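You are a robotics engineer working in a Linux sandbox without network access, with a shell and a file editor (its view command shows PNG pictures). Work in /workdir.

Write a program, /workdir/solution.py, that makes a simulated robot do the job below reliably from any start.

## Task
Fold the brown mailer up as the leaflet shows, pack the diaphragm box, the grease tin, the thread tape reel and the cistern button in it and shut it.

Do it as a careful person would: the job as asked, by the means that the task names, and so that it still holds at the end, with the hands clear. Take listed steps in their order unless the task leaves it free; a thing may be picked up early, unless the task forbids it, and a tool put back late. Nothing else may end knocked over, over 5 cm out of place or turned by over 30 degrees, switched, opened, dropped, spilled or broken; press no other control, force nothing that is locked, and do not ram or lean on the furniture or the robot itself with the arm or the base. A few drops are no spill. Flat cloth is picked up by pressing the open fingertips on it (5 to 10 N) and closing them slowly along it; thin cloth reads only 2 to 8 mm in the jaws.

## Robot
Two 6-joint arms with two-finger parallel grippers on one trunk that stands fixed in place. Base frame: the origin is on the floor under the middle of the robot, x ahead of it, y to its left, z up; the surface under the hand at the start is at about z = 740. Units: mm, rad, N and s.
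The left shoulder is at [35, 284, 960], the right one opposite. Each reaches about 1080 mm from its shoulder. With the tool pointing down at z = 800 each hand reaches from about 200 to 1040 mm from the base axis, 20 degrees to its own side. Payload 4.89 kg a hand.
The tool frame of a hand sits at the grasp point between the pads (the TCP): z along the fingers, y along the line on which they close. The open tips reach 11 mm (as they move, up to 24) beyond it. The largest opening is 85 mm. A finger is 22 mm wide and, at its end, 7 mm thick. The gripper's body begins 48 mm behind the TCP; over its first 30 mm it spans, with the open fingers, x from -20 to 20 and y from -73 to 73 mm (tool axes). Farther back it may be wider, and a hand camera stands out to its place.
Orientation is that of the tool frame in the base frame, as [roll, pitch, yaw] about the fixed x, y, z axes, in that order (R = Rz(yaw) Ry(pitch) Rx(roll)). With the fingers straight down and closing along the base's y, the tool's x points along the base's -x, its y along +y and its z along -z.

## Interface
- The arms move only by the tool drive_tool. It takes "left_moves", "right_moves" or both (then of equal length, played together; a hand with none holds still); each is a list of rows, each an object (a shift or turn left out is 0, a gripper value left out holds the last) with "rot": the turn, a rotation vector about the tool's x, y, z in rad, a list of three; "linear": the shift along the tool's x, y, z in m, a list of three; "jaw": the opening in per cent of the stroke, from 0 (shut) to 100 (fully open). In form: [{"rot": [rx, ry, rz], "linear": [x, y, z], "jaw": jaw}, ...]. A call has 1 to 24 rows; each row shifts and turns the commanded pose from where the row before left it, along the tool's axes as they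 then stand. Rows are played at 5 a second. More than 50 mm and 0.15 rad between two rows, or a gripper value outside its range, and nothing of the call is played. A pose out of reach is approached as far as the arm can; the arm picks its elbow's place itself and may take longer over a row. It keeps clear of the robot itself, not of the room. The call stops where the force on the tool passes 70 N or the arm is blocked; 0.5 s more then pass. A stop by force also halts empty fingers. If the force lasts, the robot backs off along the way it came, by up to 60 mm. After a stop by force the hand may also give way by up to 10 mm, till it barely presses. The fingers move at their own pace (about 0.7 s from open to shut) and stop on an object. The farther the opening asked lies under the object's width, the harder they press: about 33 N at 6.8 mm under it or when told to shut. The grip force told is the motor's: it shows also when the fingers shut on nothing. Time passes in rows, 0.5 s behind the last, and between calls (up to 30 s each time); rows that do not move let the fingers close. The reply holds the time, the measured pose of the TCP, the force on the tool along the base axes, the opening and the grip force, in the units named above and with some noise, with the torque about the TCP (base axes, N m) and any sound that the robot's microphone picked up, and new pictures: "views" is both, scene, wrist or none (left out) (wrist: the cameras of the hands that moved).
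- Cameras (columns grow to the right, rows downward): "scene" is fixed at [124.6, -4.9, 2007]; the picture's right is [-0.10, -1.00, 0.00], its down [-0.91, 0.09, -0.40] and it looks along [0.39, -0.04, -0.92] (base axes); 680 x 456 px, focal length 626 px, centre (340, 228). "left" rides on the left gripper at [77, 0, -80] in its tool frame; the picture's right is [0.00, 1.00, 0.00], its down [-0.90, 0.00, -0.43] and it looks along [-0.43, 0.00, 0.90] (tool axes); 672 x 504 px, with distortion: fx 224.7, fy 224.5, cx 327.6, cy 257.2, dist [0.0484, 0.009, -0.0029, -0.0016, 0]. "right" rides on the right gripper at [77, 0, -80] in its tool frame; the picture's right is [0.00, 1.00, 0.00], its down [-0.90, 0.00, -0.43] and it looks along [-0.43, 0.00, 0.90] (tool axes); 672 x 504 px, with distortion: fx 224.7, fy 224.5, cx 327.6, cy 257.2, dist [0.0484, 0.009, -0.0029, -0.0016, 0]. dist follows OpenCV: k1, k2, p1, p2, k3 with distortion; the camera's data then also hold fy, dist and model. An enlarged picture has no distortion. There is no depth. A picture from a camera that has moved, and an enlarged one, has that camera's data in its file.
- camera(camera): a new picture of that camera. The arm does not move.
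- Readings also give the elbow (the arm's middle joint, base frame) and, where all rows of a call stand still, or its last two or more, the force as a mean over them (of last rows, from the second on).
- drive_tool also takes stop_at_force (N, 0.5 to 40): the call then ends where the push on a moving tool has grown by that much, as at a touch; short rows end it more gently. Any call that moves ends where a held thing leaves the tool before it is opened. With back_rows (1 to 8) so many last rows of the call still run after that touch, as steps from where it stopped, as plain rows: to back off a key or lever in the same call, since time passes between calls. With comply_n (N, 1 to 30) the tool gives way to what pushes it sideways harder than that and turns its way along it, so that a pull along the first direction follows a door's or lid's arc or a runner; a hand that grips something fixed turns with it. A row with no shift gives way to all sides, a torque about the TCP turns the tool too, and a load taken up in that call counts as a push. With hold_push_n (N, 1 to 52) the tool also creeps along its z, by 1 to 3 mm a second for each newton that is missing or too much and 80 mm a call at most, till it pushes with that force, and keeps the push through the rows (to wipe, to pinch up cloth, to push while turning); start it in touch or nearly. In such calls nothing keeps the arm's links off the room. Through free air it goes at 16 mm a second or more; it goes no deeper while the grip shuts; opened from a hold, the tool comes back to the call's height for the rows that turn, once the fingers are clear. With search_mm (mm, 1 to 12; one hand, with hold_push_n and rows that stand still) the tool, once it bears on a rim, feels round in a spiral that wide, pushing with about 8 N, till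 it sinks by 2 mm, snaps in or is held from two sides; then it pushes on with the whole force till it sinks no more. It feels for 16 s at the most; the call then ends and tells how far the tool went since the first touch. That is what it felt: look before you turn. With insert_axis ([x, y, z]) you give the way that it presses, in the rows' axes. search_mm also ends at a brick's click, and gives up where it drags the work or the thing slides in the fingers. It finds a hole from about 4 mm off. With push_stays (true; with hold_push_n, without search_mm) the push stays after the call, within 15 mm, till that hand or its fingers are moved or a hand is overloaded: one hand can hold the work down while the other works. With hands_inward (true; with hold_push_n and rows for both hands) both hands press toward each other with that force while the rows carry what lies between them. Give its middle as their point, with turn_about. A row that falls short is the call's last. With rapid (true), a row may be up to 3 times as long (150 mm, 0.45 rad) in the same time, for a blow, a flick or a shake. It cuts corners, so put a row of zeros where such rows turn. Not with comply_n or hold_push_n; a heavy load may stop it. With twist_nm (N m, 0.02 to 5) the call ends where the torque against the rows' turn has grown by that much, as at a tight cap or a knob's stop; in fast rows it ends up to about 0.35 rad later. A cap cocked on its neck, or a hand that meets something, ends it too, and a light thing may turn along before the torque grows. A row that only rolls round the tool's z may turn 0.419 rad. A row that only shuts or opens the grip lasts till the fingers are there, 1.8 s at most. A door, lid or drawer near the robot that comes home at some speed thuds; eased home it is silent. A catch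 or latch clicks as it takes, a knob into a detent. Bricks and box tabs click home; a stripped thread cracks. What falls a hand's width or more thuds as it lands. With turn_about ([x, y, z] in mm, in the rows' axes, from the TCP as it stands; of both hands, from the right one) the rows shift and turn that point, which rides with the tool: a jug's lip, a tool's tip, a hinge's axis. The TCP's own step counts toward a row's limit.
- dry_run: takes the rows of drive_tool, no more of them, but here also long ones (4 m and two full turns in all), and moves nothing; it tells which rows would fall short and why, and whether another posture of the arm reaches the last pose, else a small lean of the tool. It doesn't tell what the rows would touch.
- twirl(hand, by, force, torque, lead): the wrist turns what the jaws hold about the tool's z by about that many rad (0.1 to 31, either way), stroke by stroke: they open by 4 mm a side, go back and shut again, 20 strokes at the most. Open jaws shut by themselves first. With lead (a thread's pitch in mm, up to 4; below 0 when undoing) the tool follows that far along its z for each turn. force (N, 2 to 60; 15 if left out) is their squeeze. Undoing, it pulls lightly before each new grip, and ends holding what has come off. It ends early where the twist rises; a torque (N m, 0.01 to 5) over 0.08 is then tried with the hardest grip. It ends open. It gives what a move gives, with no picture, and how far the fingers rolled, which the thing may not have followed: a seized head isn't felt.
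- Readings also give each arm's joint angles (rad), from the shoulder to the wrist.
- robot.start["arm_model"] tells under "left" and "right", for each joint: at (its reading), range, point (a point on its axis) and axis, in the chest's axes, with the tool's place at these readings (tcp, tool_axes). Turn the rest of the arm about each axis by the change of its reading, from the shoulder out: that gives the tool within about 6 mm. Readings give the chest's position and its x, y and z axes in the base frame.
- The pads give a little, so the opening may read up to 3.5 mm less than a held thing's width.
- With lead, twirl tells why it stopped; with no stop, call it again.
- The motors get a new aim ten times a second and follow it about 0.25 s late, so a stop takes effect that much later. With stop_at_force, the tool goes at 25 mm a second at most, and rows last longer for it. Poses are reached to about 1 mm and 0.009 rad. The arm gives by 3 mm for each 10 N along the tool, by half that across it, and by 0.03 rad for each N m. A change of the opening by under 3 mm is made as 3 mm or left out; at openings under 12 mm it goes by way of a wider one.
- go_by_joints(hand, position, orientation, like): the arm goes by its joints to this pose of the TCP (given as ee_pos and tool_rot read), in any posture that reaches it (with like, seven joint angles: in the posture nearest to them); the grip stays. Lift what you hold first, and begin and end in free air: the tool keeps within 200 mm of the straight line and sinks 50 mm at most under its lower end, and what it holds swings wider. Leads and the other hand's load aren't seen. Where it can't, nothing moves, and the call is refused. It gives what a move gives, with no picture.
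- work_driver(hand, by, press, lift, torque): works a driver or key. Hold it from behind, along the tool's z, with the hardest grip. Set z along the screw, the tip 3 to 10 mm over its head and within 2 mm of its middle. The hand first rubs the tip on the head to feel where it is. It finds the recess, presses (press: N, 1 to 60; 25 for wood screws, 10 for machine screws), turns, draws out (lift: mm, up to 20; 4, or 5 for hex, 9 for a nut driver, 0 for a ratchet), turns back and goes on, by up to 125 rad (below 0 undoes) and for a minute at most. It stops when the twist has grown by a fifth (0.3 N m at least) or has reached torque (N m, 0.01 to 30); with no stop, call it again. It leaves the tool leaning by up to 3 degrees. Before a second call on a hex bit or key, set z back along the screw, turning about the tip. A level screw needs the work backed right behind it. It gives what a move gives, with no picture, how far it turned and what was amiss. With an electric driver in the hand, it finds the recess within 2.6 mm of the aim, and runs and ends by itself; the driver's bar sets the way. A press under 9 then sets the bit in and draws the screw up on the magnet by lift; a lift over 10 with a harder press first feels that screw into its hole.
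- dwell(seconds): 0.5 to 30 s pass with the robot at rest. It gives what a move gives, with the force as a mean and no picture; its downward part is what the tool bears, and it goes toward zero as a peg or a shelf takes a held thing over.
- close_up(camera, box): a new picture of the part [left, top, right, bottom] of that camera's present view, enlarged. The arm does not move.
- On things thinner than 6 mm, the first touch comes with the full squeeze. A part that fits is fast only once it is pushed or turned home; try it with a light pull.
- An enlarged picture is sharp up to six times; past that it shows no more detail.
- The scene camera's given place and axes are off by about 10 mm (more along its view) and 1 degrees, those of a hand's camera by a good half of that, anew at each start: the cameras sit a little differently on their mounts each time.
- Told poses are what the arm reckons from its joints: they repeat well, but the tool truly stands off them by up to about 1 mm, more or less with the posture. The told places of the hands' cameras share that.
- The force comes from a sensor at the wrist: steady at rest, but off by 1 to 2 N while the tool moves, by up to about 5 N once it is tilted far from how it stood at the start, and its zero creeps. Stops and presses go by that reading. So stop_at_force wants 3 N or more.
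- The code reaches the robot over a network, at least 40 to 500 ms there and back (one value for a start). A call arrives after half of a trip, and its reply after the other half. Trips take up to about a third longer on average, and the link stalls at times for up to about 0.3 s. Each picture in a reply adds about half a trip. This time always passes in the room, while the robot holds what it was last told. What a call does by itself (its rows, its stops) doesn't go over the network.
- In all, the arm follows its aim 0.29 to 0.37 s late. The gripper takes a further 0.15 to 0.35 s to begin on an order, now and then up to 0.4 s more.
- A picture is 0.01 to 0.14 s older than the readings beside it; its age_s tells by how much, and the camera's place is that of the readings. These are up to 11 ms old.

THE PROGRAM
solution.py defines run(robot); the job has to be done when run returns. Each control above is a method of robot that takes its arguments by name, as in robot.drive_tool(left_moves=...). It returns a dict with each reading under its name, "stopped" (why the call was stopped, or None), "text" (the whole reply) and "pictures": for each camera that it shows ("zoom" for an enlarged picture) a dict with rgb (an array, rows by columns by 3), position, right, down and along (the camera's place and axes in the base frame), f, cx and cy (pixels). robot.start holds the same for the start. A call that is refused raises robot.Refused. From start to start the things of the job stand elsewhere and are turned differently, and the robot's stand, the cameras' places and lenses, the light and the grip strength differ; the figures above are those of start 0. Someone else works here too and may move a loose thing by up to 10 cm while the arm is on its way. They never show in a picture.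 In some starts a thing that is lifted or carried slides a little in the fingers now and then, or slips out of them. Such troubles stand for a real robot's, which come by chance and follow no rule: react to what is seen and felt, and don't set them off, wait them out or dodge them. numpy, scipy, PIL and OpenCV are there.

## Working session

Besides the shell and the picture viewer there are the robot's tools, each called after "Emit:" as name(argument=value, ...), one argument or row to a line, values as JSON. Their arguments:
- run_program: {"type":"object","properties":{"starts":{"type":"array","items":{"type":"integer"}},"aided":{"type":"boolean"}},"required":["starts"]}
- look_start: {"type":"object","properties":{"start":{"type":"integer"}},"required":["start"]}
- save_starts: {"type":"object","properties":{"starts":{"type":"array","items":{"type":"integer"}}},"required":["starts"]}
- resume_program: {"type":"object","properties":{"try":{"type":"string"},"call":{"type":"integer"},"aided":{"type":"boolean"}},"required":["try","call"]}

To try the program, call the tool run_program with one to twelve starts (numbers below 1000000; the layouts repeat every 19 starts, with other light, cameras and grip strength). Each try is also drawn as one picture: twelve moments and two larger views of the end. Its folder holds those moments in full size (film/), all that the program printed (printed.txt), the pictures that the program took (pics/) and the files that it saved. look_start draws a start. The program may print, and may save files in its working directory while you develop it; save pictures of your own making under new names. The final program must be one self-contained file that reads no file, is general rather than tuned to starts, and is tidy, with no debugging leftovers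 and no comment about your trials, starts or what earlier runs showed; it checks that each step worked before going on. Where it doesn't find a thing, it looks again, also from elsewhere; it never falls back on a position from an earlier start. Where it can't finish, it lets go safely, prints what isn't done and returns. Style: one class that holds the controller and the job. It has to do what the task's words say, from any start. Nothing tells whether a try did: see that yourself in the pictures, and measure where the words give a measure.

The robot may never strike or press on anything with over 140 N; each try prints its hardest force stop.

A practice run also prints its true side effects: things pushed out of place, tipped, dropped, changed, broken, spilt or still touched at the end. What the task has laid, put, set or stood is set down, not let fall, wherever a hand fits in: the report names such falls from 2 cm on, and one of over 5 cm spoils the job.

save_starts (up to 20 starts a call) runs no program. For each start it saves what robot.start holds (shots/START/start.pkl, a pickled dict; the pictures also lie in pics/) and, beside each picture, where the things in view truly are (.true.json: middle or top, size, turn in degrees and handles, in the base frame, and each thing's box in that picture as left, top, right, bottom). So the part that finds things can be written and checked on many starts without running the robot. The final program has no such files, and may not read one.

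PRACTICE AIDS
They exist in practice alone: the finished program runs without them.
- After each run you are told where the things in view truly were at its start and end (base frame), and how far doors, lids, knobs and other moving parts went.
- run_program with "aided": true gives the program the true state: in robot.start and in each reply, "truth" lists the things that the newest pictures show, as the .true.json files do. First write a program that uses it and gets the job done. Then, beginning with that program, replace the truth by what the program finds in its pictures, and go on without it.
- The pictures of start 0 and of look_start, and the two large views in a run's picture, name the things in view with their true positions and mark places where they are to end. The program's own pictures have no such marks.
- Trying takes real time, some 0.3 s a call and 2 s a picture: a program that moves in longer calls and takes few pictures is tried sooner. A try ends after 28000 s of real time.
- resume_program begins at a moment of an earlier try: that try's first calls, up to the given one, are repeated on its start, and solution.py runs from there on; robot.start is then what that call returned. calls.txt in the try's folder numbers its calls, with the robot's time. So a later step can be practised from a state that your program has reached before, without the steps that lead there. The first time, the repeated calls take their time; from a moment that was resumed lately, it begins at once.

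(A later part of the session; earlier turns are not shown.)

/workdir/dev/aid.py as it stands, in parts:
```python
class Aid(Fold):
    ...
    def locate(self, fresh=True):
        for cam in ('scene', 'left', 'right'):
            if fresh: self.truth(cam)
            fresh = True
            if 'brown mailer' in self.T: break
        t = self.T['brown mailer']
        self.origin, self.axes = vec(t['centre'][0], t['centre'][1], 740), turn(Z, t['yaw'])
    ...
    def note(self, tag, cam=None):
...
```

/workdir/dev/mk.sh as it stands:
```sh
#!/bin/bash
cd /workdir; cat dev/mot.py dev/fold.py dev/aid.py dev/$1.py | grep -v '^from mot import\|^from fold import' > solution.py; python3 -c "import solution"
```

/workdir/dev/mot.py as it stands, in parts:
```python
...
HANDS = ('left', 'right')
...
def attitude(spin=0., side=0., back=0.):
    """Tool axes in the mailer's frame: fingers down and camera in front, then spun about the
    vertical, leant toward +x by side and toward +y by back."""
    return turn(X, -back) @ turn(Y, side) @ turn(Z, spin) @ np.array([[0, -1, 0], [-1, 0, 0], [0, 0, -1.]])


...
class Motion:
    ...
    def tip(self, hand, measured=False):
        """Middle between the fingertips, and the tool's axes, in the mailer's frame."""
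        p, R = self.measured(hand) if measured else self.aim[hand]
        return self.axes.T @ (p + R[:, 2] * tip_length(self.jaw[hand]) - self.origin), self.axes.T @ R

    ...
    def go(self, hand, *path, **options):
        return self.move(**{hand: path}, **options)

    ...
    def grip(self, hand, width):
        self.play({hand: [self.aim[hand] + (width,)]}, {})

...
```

Emit:
resume_program(
  try="017_start18",
  call=6,
  aided=true,
)

```text
start 18: the program ran to its end; ended at 190 s after 92 calls; force stops 1, the hardest at 88 N; side effects: none; picture: runs/023_start18/film.png
truly, at the start (base frame, mm): brown mailer middle [656.0, 37.0, 741.0], turned -76.0 degrees; diaphragm box middle [865.0, 408.0, 749.0], turned -35.0 degrees; brown mailer inside top [660.0, 38.0, 743.0], turned -76.0 degrees; grease tin middle [636.0, 511.0, 749.0], turned -24.0 degrees; thread tape reel middle [636.0, -249.0, 748.0], turned 114.0 degrees; cistern button middle [795.0, -183.0, 749.0], turned -34.0 degrees; brown mailer right inner wall middle [696.0, -130.0, 741.0], turned to 0.0 degrees (shut 90.0, open 0.0); brown mailer right wall top middle [690.0, -104.0, 741.0], turned to 0.0 degrees (shut 90.0, open 0.0); brown mailer right outer wall middle [684.0, -77.0, 741.0], turned to -0.0 degrees (shut 90.0, open 0.0); brown mailer right front ear middle [606.0, -93.0, 741.0], turned to -0.0 degrees (shut 90.0, open 0.0); brown mailer right back ear middle [760.0, -56.0, 741.0], turned to 0.0 degrees (shut 90.0, open 0.0); brown mailer left inner wall middle [615.0, 204.0, 741.0], turned to 0.0 degrees (shut 90.0, open 0.0); brown mailer front wall middle [578.0, 18.0, 741.0], turned to 0.0 degrees (shut 90.0, open 0.0); brown mailer left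 wall top middle [621.0, 177.0, 741.0], turned to 0.0 degrees (shut 90.0, open 0.0); brown mailer right lid wing middle [836.0, -21.0, 741.0], turned to 0.0 degrees (shut 90.0, open 0.0); brown mailer back wall middle [734.0, 56.0, 741.0], turned to -0.0 degrees (shut 90.0, open 0.0)
truly, at the end (base frame, mm): brown mailer middle [328.0, -194.0, 126.0], turned -143.0 degrees; diaphragm box middle [865.0, 408.0, 749.0], turned -35.0 degrees; brown mailer inside top [325.0, -192.0, 127.0], turned -143.0 degrees; grease tin middle [636.0, 511.0, 749.0], turned -24.0 degrees; thread tape reel middle [636.0, -249.0, 748.0], turned 114.0 degrees; cistern button middle [795.0, -183.0, 749.0], turned -34.0 degrees
truly, parts that move: brown mailer right inner wall turns from 90 (shut) to 0 (open) degrees: 0 at the start, 0 to 121.6 on the way, 120 at the end; brown mailer right wall top turns from 90 (shut) to 0 (open) degrees: 0 at the start, 0 to 66.2 on the way, 59.4 at the end; brown mailer right outer wall turns from 90 (shut) to 0 (open) degrees: -0 at the start, -0 to 93 on the way, 90.5 at the end; brown mailer right front ear turns from 90 (shut) to 0 (open) degrees: -0 at the start, -18.9 to 157 on the way, 89.9 at the end; brown mailer right back ear turns from 90 (shut) to 0 (open) degrees: 0 at the start, -19.4 to 149.7 on the way, 89.9 at the end; brown mailer left inner wall turns from 90 (shut) to 0 (open) degrees: 0 at the start, 0 to 1.4 on the way, 1.4 at the end; brown mailer front wall turns from 90 (shut) to 0 (open) degrees: 0 at the start, -2.9 to 142.8 on the way, 81.3 at the end; brown mailer left wall top turns from 90 (shut) to 0 (open) degrees: 0 at the start, -0.5 to 1.3 on the way, 1.3 at the end
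[release] t=59 (55,43,742) -90 0 | LBE=-7 RBE=-7 RLW=14 | 0,0,0 1,-1,0
[release] t=86 (57,43,741) -89 0 | BW=84 FW=85 LBE=-7 LFE=-7 RFE=-7 | 0,-0,0 0,-1,0
[ears] t=107 (57,43,741) -89 0 | BW=80 FW=79 LBE=-7 LFE=-7 RFE=80 RLW=14 | 0,-0,0 0,-1,0
[ears] t=127 (58,44,741) -89 0 | BW=80 FW=80 LFE=78 RBE=76 RLW=14 | -0,-0,0 0,-1,-0
[upright] t=149 (15,43,741) -90 0 | BW=77 FW=82 LBE=78 LFE=78 RBE=88 RIW=4 RLW=14 ROW=84 RWT=5 | 7,-5,30 1,-1,1
[level] t=151 (15,43,741) -90 0 | BW=78 FW=81 LBE=78 LFE=78 RBE=104 RFE=110 RIW=14 ROW=93 RWT=66 | 7,-4,29 3,-2,4
[down] t=153 (15,43,741) -90 0 | BW=79 FW=80 LBE=78 LFE=78 RBE=89 RFE=89 RIW=94 ROW=88 RWT=54 | 7,-4,29 -1,0,1
[16] t=156 (15,42,741) -90 0 | BW=80 FW=81 LBE=78 LFE=78 RBE=89 RFE=89 RIW=114 ROW=90 RWT=55 | 8,-4,30 -13,2,-4
[pinched] t=159 (15,42,741) -90 0 | BW=81 FW=81 LBE=78 LFE=78 RBE=90 RFE=90 RIW=122 ROW=90 RWT=58 | 7,-3,29 -6,1,1
[side] t=166 (-33,-8,849) -80 50 | LBE=77 LFE=78 RBE=89 RFE=89 RIW=109 ROW=89 RWT=48 | 0,0,0 0,-0,-0
[upright] t=176 (-109,-64,706) 10 30 | BW=82 FW=82 LFE=78 RBE=90 RFE=90 RIW=120 RLW=14 ROW=90 RWT=59 | 0,-1,1 0,-1,0
[level] t=179 (-110,-64,706) 10 30 | BW=82 FW=82 RBE=90 RFE=90 RIW=120 RLW=14 ROW=90 RWT=59 | -0,-0,1 0,-1,0
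[down] t=181 (-109,-64,706) 10 30 | BW=82 FW=82 RBE=90 RFE=90 RIW=120 RLW=14 ROW=90 RWT=59 | -1,0,1 0,-0,-0
[16] t=184 (-109,-64,706) 10 30 | BW=82 FW=82 RBE=90 RFE=90 RIW=120 RLW=14 ROW=90 RWT=59 | -0,1,1 0,-1,0
[pinched] t=186 (-109,-64,706) 10 30 | BW=82 FW=82 RBE=90 RFE=90 RIW=120 RLW=14 ROW=90 RWT=59 | -0,0,1 0,-1,0
   TEXT stops so far: 1, the hardest at 88 N stopped in row 14 (right hand): the force on the tool passed its limit at 88 N (the readings are from after the stop); the commanded pose is now the measured one
TROUBLE stopped in row 14 (right hand): the force on the tool passed its limit at 88 N (the readings are from after the stop); the commanded pose is now the measured one
[x] t=190 (-228,-158,307) -112 133 |  | -0,1,0 0,0,-0
```

```bash
cd /workdir
grep -n "" runs/023_start18/calls.txt | sed -n '66,82p' | cut -d: -f2 | tr '\n' ';'
cat > dev/e11.py <<'E'
def run(robot):
    j = Aid(robot)
    j.locate()
    def show(tag):
        print(tag, *[(np.round(j.tip(h, True)[0], 1), j.now[h + '_grip_width']) for h in HANDS], [k for k in j.now if not k.startswith(('left', 'right', 'chest'))])
        j.note('x', 'right')
    show('start')
    j.grip('right', 13)
    j.go('right', ((90, -22, 14), attitude(back=-20)), speed=40); show('moved')
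    post = attitude(-90, -30, -8)
    j.go('left', ((-38, 6, 75), None), ((20, 15, 90), post), ((84, 25, 66), post))
    j.grip('right', 11.5); show('above')
    for f in (8, 10, 10):
        j.go('left', ((84, 25, 35), post), speed=10, stop_at_force=f); print(j.now['text'].split('\n')[-2:]); show(f)
    j.note('x', 'left')
E
dev/mk.sh e11
```

```text
66 149.1 s close_up;67 151.3 s drive_tool;68 151.4 s camera;69 153.4 s drive_tool;70 153.4 s camera;71 155.0 s drive_tool;72 156.4 s drive_tool;73 156.5 s camera;74 157.5 s drive_tool;75 158.8 s drive_tool;76 158.9 s camera;77 162.5 s drive_tool;78 163.9 s drive_tool;79 165.8 s drive_tool;80 165.9 s close_up;81 166.1 s camera;82 170.1 s drive_tool;
```

Emit:
resume_program(
  try="023_start18",
  call=76,
  aided=true,
)

```text
start 18: the program ran to its end; ended at 172 s after 15 calls; force stops 0; side effects: kit box right side is still touched; kit box right roll is still touched; kit box right inner is still touched; kit box lid is still touched; picture: runs/024_start18/film.png
truly, at the start (base frame, mm): brown mailer middle [656.0, 37.0, 741.0], turned -76.0 degrees; diaphragm box middle [865.0, 408.0, 749.0], turned -35.0 degrees; brown mailer inside top [660.0, 38.0, 743.0], turned -76.0 degrees; grease tin middle [636.0, 511.0, 749.0], turned -24.0 degrees; thread tape reel middle [636.0, -249.0, 748.0], turned 114.0 degrees; cistern button middle [795.0, -183.0, 749.0], turned -34.0 degrees; brown mailer right inner wall middle [696.0, -130.0, 741.0], turned to 0.0 degrees (shut 90.0, open 0.0); brown mailer right wall top middle [690.0, -104.0, 741.0], turned to 0.0 degrees (shut 90.0, open 0.0); brown mailer right outer wall middle [684.0, -77.0, 741.0], turned to -0.0 degrees (shut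 90.0, open 0.0); brown mailer right front ear middle [606.0, -93.0, 741.0], turned to -0.0 degrees (shut 90.0, open 0.0); brown mailer right back ear middle [760.0, -56.0, 741.0], turned to 0.0 degrees (shut 90.0, open 0.0); brown mailer left inner wall middle [615.0, 204.0, 741.0], turned to 0.0 degrees (shut 90.0, open 0.0); brown mailer front wall middle [578.0, 18.0, 741.0], turned to 0.0 degrees (shut 90.0, open 0.0); brown mailer left wall top middle [621.0, 177.0, 741.0], turned to 0.0 degrees (shut 90.0, open 0.0); brown mailer right lid wing middle [836.0, -21.0, 741.0], turned to 0.0 degrees (shut 90.0, open 0.0); brown mailer back wall middle [734.0, 56.0, 741.0], turned to -0.0 degrees (shut 90.0, open 0.0)
truly, at the end (base frame, mm): brown mailer middle [535.0, 39.0, 742.0], turned -90.0 degrees; diaphragm box middle [865.0, 408.0, 749.0], turned -35.0 degrees; brown mailer inside top [539.0, 39.0, 743.0], turned -90.0 degrees; grease tin middle [636.0, 511.0, 749.0], turned -24.0 degrees; thread tape reel middle [636.0, -249.0, 748.0], turned 114.0 degrees; cistern button middle [795.0, -183.0, 749.0], turned -34.0 degrees; brown mailer right front ear middle [499.0, -51.0, 768.0], turned to 89.8 degrees (shut 90.0, open 0.0); brown mailer right inner wall middle [535.0, -47.0, 770.0], turned to 118.7 degrees (shut 90.0, open 0.0); brown mailer right outer wall middle [535.0, -54.0, 766.0], turned to 90.4 degrees (shut 90.0, open 0.0); brown mailer right wall top middle [535.0, -51.0, 791.0], turned to 58.0 degrees (shut 90.0, open 0.0); brown mailer right back ear middle [570.0, -51.0, 767.0], turned to 89.8 degrees (shut 90.0, open 0.0); brown mailer right lid wing middle [605.0, -60.0, 846.0], turned to 14.2 degrees (shut 90.0, open 0.0); brown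 mailer back wall middle [595.0, 39.0, 766.0], turned to 82.0 degrees (shut 90.0, open 0.0); brown mailer lid middle [609.0, 39.0, 843.0], turned to -2.9 degrees (shut 90.0, open 0.0); brown mailer front wall middle [475.0, 39.0, 765.0], turned to 82.0 degrees (shut 90.0, open 0.0); brown mailer tuck flap middle [623.0, 38.0, 917.0], turned to -0.0 degrees (shut 90.0, open 0.0)
truly, parts that move: brown mailer right inner wall turns from 90 (shut) to 0 (open) degrees: 0 at the start, 0 to 121.6 on the way, 118.7 at the end; brown mailer right wall top turns from 90 (shut) to 0 (open) degrees: 0 at the start, 0 to 66.2 on the way, 58 at the end; brown mailer right outer wall turns from 90 (shut) to 0 (open) degrees: -0 at the start, -0 to 93 on the way, 90.4 at the end; brown mailer right front ear turns from 90 (shut) to 0 (open) degrees: -0 at the start, -18.9 to 157 on the way, 89.8 at the end; brown mailer right back ear turns from 90 (shut) to 0 (open) degrees: 0 at the start, -19.4 to 149.7 on the way, 89.8 at the end; brown mailer left inner wall turns from 90 (shut) to 0 (open) degrees: 0 at the start, 0 to 0.5 on the way, 0.5 at the end; brown mailer front wall turns from 90 (shut) to 0 (open) degrees: 0 at the start, -2.9 to 142.8 on the way, 82 at the end; brown mailer left wall top turns from 90 (shut) to 0 (open) degrees: 0 at the start, -0.5 to 0 on the way, -0.5 at the end
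start (array([-35.1,   6.4,   5.8]), 0.0) (array([89.6, -3.3,  9.4]), 9.2) ['stopped', 'text', 'clock', 'taken', 'truth', 'pictures', 'arm_model']
[x] t=159 (15,42,741) -90 0 | BW=81 FW=81 LBE=78 LFE=78 RBE=90 RFE=90 RIW=122 ROW=90 RWT=58 | 7,-3,29 -6,0,1
moved (array([-35.2,   6.4,   5.8]), 0.0) (array([ 90.2, -20.4,  16.1]), 13.6) ['stopped', 'text', 'clock', 'truth', 'pictures']
[x] t=163 (15,42,741) -90 0 | BW=82 FW=82 LBE=78 LFE=78 RBE=90 RFE=90 RIW=121 ROW=91 RWT=56 | 7,-3,29 -4,3,-0
above (array([82.1, 25. , 52.5]), 0.0) (array([ 91.2, -21.4,  15.4]), 11.2) ['stopped', 'text', 'clock', 'truth', 'pictures']
[x] t=167 (15,39,742) -90 0 | BW=82 FW=82 lid=-2 RBE=90 RFE=90 RIW=120 RLW=14 ROW=90 RWT=56 | -0,-1,1 0,0,1
['chest axes: [[1.0, 0.0, 0.0], [0.0, 1.0, 0.0], [0.0, 0.0, 1.0]]', "stopped in row 5 (left hand): the force on the tool changed by as much as was asked; the commanded pose now lies on the row's line, as far along as the tool got"]
8 (array([81.9, 25.2, 49.3]), 0.0) (array([ 91.2, -21.4,  15.3]), 11.2) ['stopped', 'text', 'clock', 'stopped in row 5 (left hand)', 'truth', 'pictures']
[x] t=168 (15,39,742) -90 0 | BW=82 FW=82 lid=-3 RBE=90 RFE=90 RIW=120 RLW=14 ROW=90 RWT=57 | 0,0,2 0,-1,-0
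['chest axes: [[1.0, 0.0, 0.0], [0.0, 1.0, 0.0], [0.0, 0.0, 1.0]]', "stopped in row 4 (left hand): the force on the tool changed by as much as was asked (hand on the other arm); the commanded pose now lies on the row's line, as far along as the tool got"]
10 (array([82.1, 25.3, 49.1]), 0.0) (array([ 91.5, -21.4,  15.1]), 11.2) ['stopped', 'text', 'clock', 'stopped in row 4 (left hand)', 'truth', 'pictures']
[x] t=170 (15,39,742) -90 0 | BW=82 FW=82 lid=-3 RBE=90 RFE=90 RIW=119 RLW=14 ROW=90 RWT=58 | -1,0,2 0,-0,0
['chest axes: [[1.0, 0.0, 0.0], [0.0, 1.0, 0.0], [0.0, 0.0, 1.0]]', "stopped in row 5 (left hand): the force on the tool changed by as much as was asked (hand on the other arm); the commanded pose now lies on the row's line, as far along as the tool got"]
10 (array([82.2, 25.4, 48.9]), 0.0) (array([ 91.7, -21.5,  15. ]), 11.2) ['stopped', 'text', 'clock', 'stopped in row 5 (left hand)', 'truth', 'pictures']
[x] t=172 (15,39,742) -90 0 | BW=82 FW=82 lid=-3 RBE=90 RFE=90 RIW=119 RLW=14 ROW=90 RWT=58 | -1,0,2 1,-1,-0
[x] t=172 (15,39,742) -90 0 | BW=82 FW=82 lid=-3 RBE=90 RFE=90 RIW=119 RLW=14 ROW=90 RWT=58 | -1,0,2 1,-1,-0
```

```bash
cd /workdir; ls runs/024_start18/pics | grep png | tail -8; python3 - <<'E'
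import cv2,glob,numpy as np
fs=sorted(glob.glob('runs/024_start18/pics/*t.png'))[-2:]; ims=[cv2.imread(f) for f in fs]
b=cv2.imread(sorted(glob.glob('runs/024_start18/film/*.png'))[-1]); b=cv2.resize(b[30:260,250:480],(504,504),interpolation=cv2.INTER_CUBIC)
cv2.imwrite('/tmp/a.png',np.hstack(ims+[b]))
E
```

```text
101_scene.png
102_right.png
105_right.png
108_right.png
111_right.png
113_right.png
115_right.png
116_left.png
```

View /tmp/a.png

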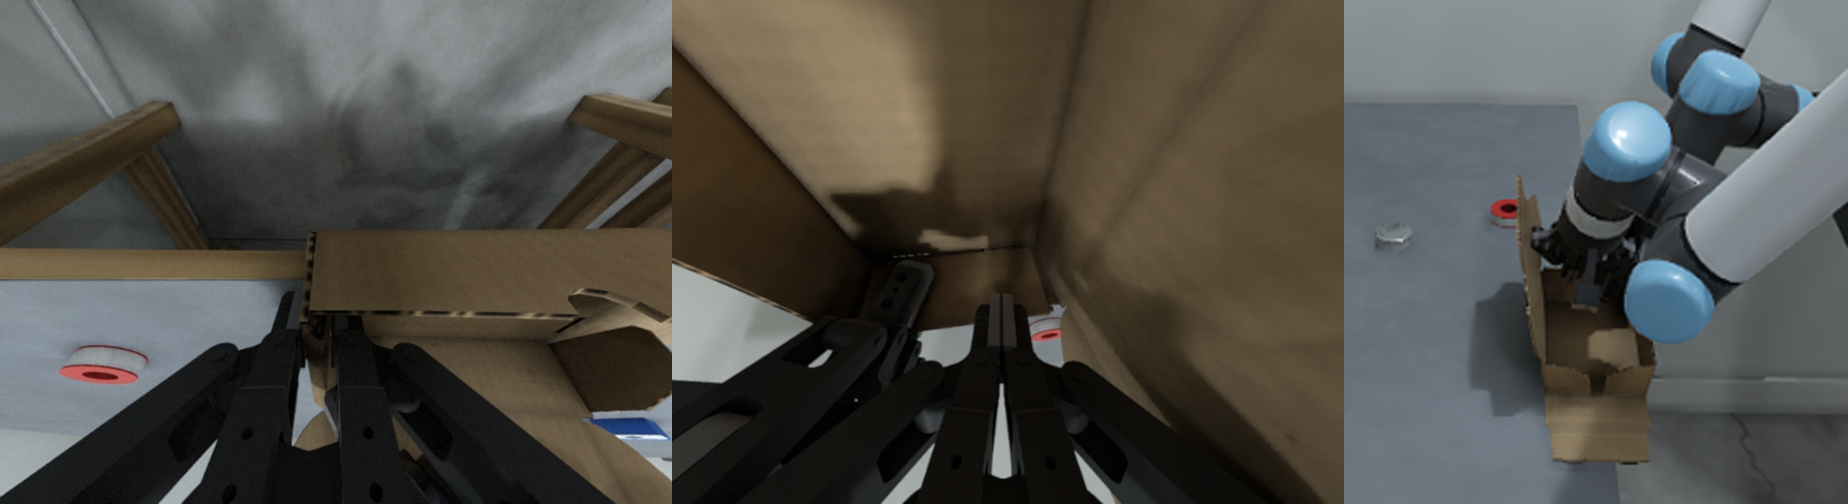

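```bash
cd /workdir; ls dev runs; wc -l dev/*.py
```

```text
dev:
aid.py
e1.py
e10.py
e11.py
e2.py
e3.py
e4.py
e5.py
e6.py
e7.py
e8.py
e9.py
edge0.py
fold.py
geom.py
kin.py
lib0.py
mk.sh
mot.py
sheet.py
sim.py
t0.py
t1.py
topdown.py

runs:
002_start0
003_start12
004_start9
005_start9
006_start9
007_start9
008_start14
009_start14
010_start14
011_start6
012_start8
013_start8
014_start11
015_start9
016_start18
017_start18
018_start0
019_start18
020_start18
021_start18
022_start18
023_start18
024_start18
   29 dev/aid.py
   18 dev/e1.py
   17 dev/e10.py
   15 dev/e11.py
   27 dev/e2.py
   14 dev/e3.py
   31 dev/e4.py
   19 dev/e5.py
   35 dev/e6.py
   33 dev/e7.py
   27 dev/e8.py
   12 dev/e9.py
   25 dev/edge0.py
  274 dev/fold.py
   17 dev/geom.py
   24 dev/kin.py
   88 dev/lib0.py
  132 dev/mot.py
    7 dev/sheet.py
  217 dev/sim.py
    8 dev/t0.py
   16 dev/t1.py
   21 dev/topdown.py
 1106 total
```

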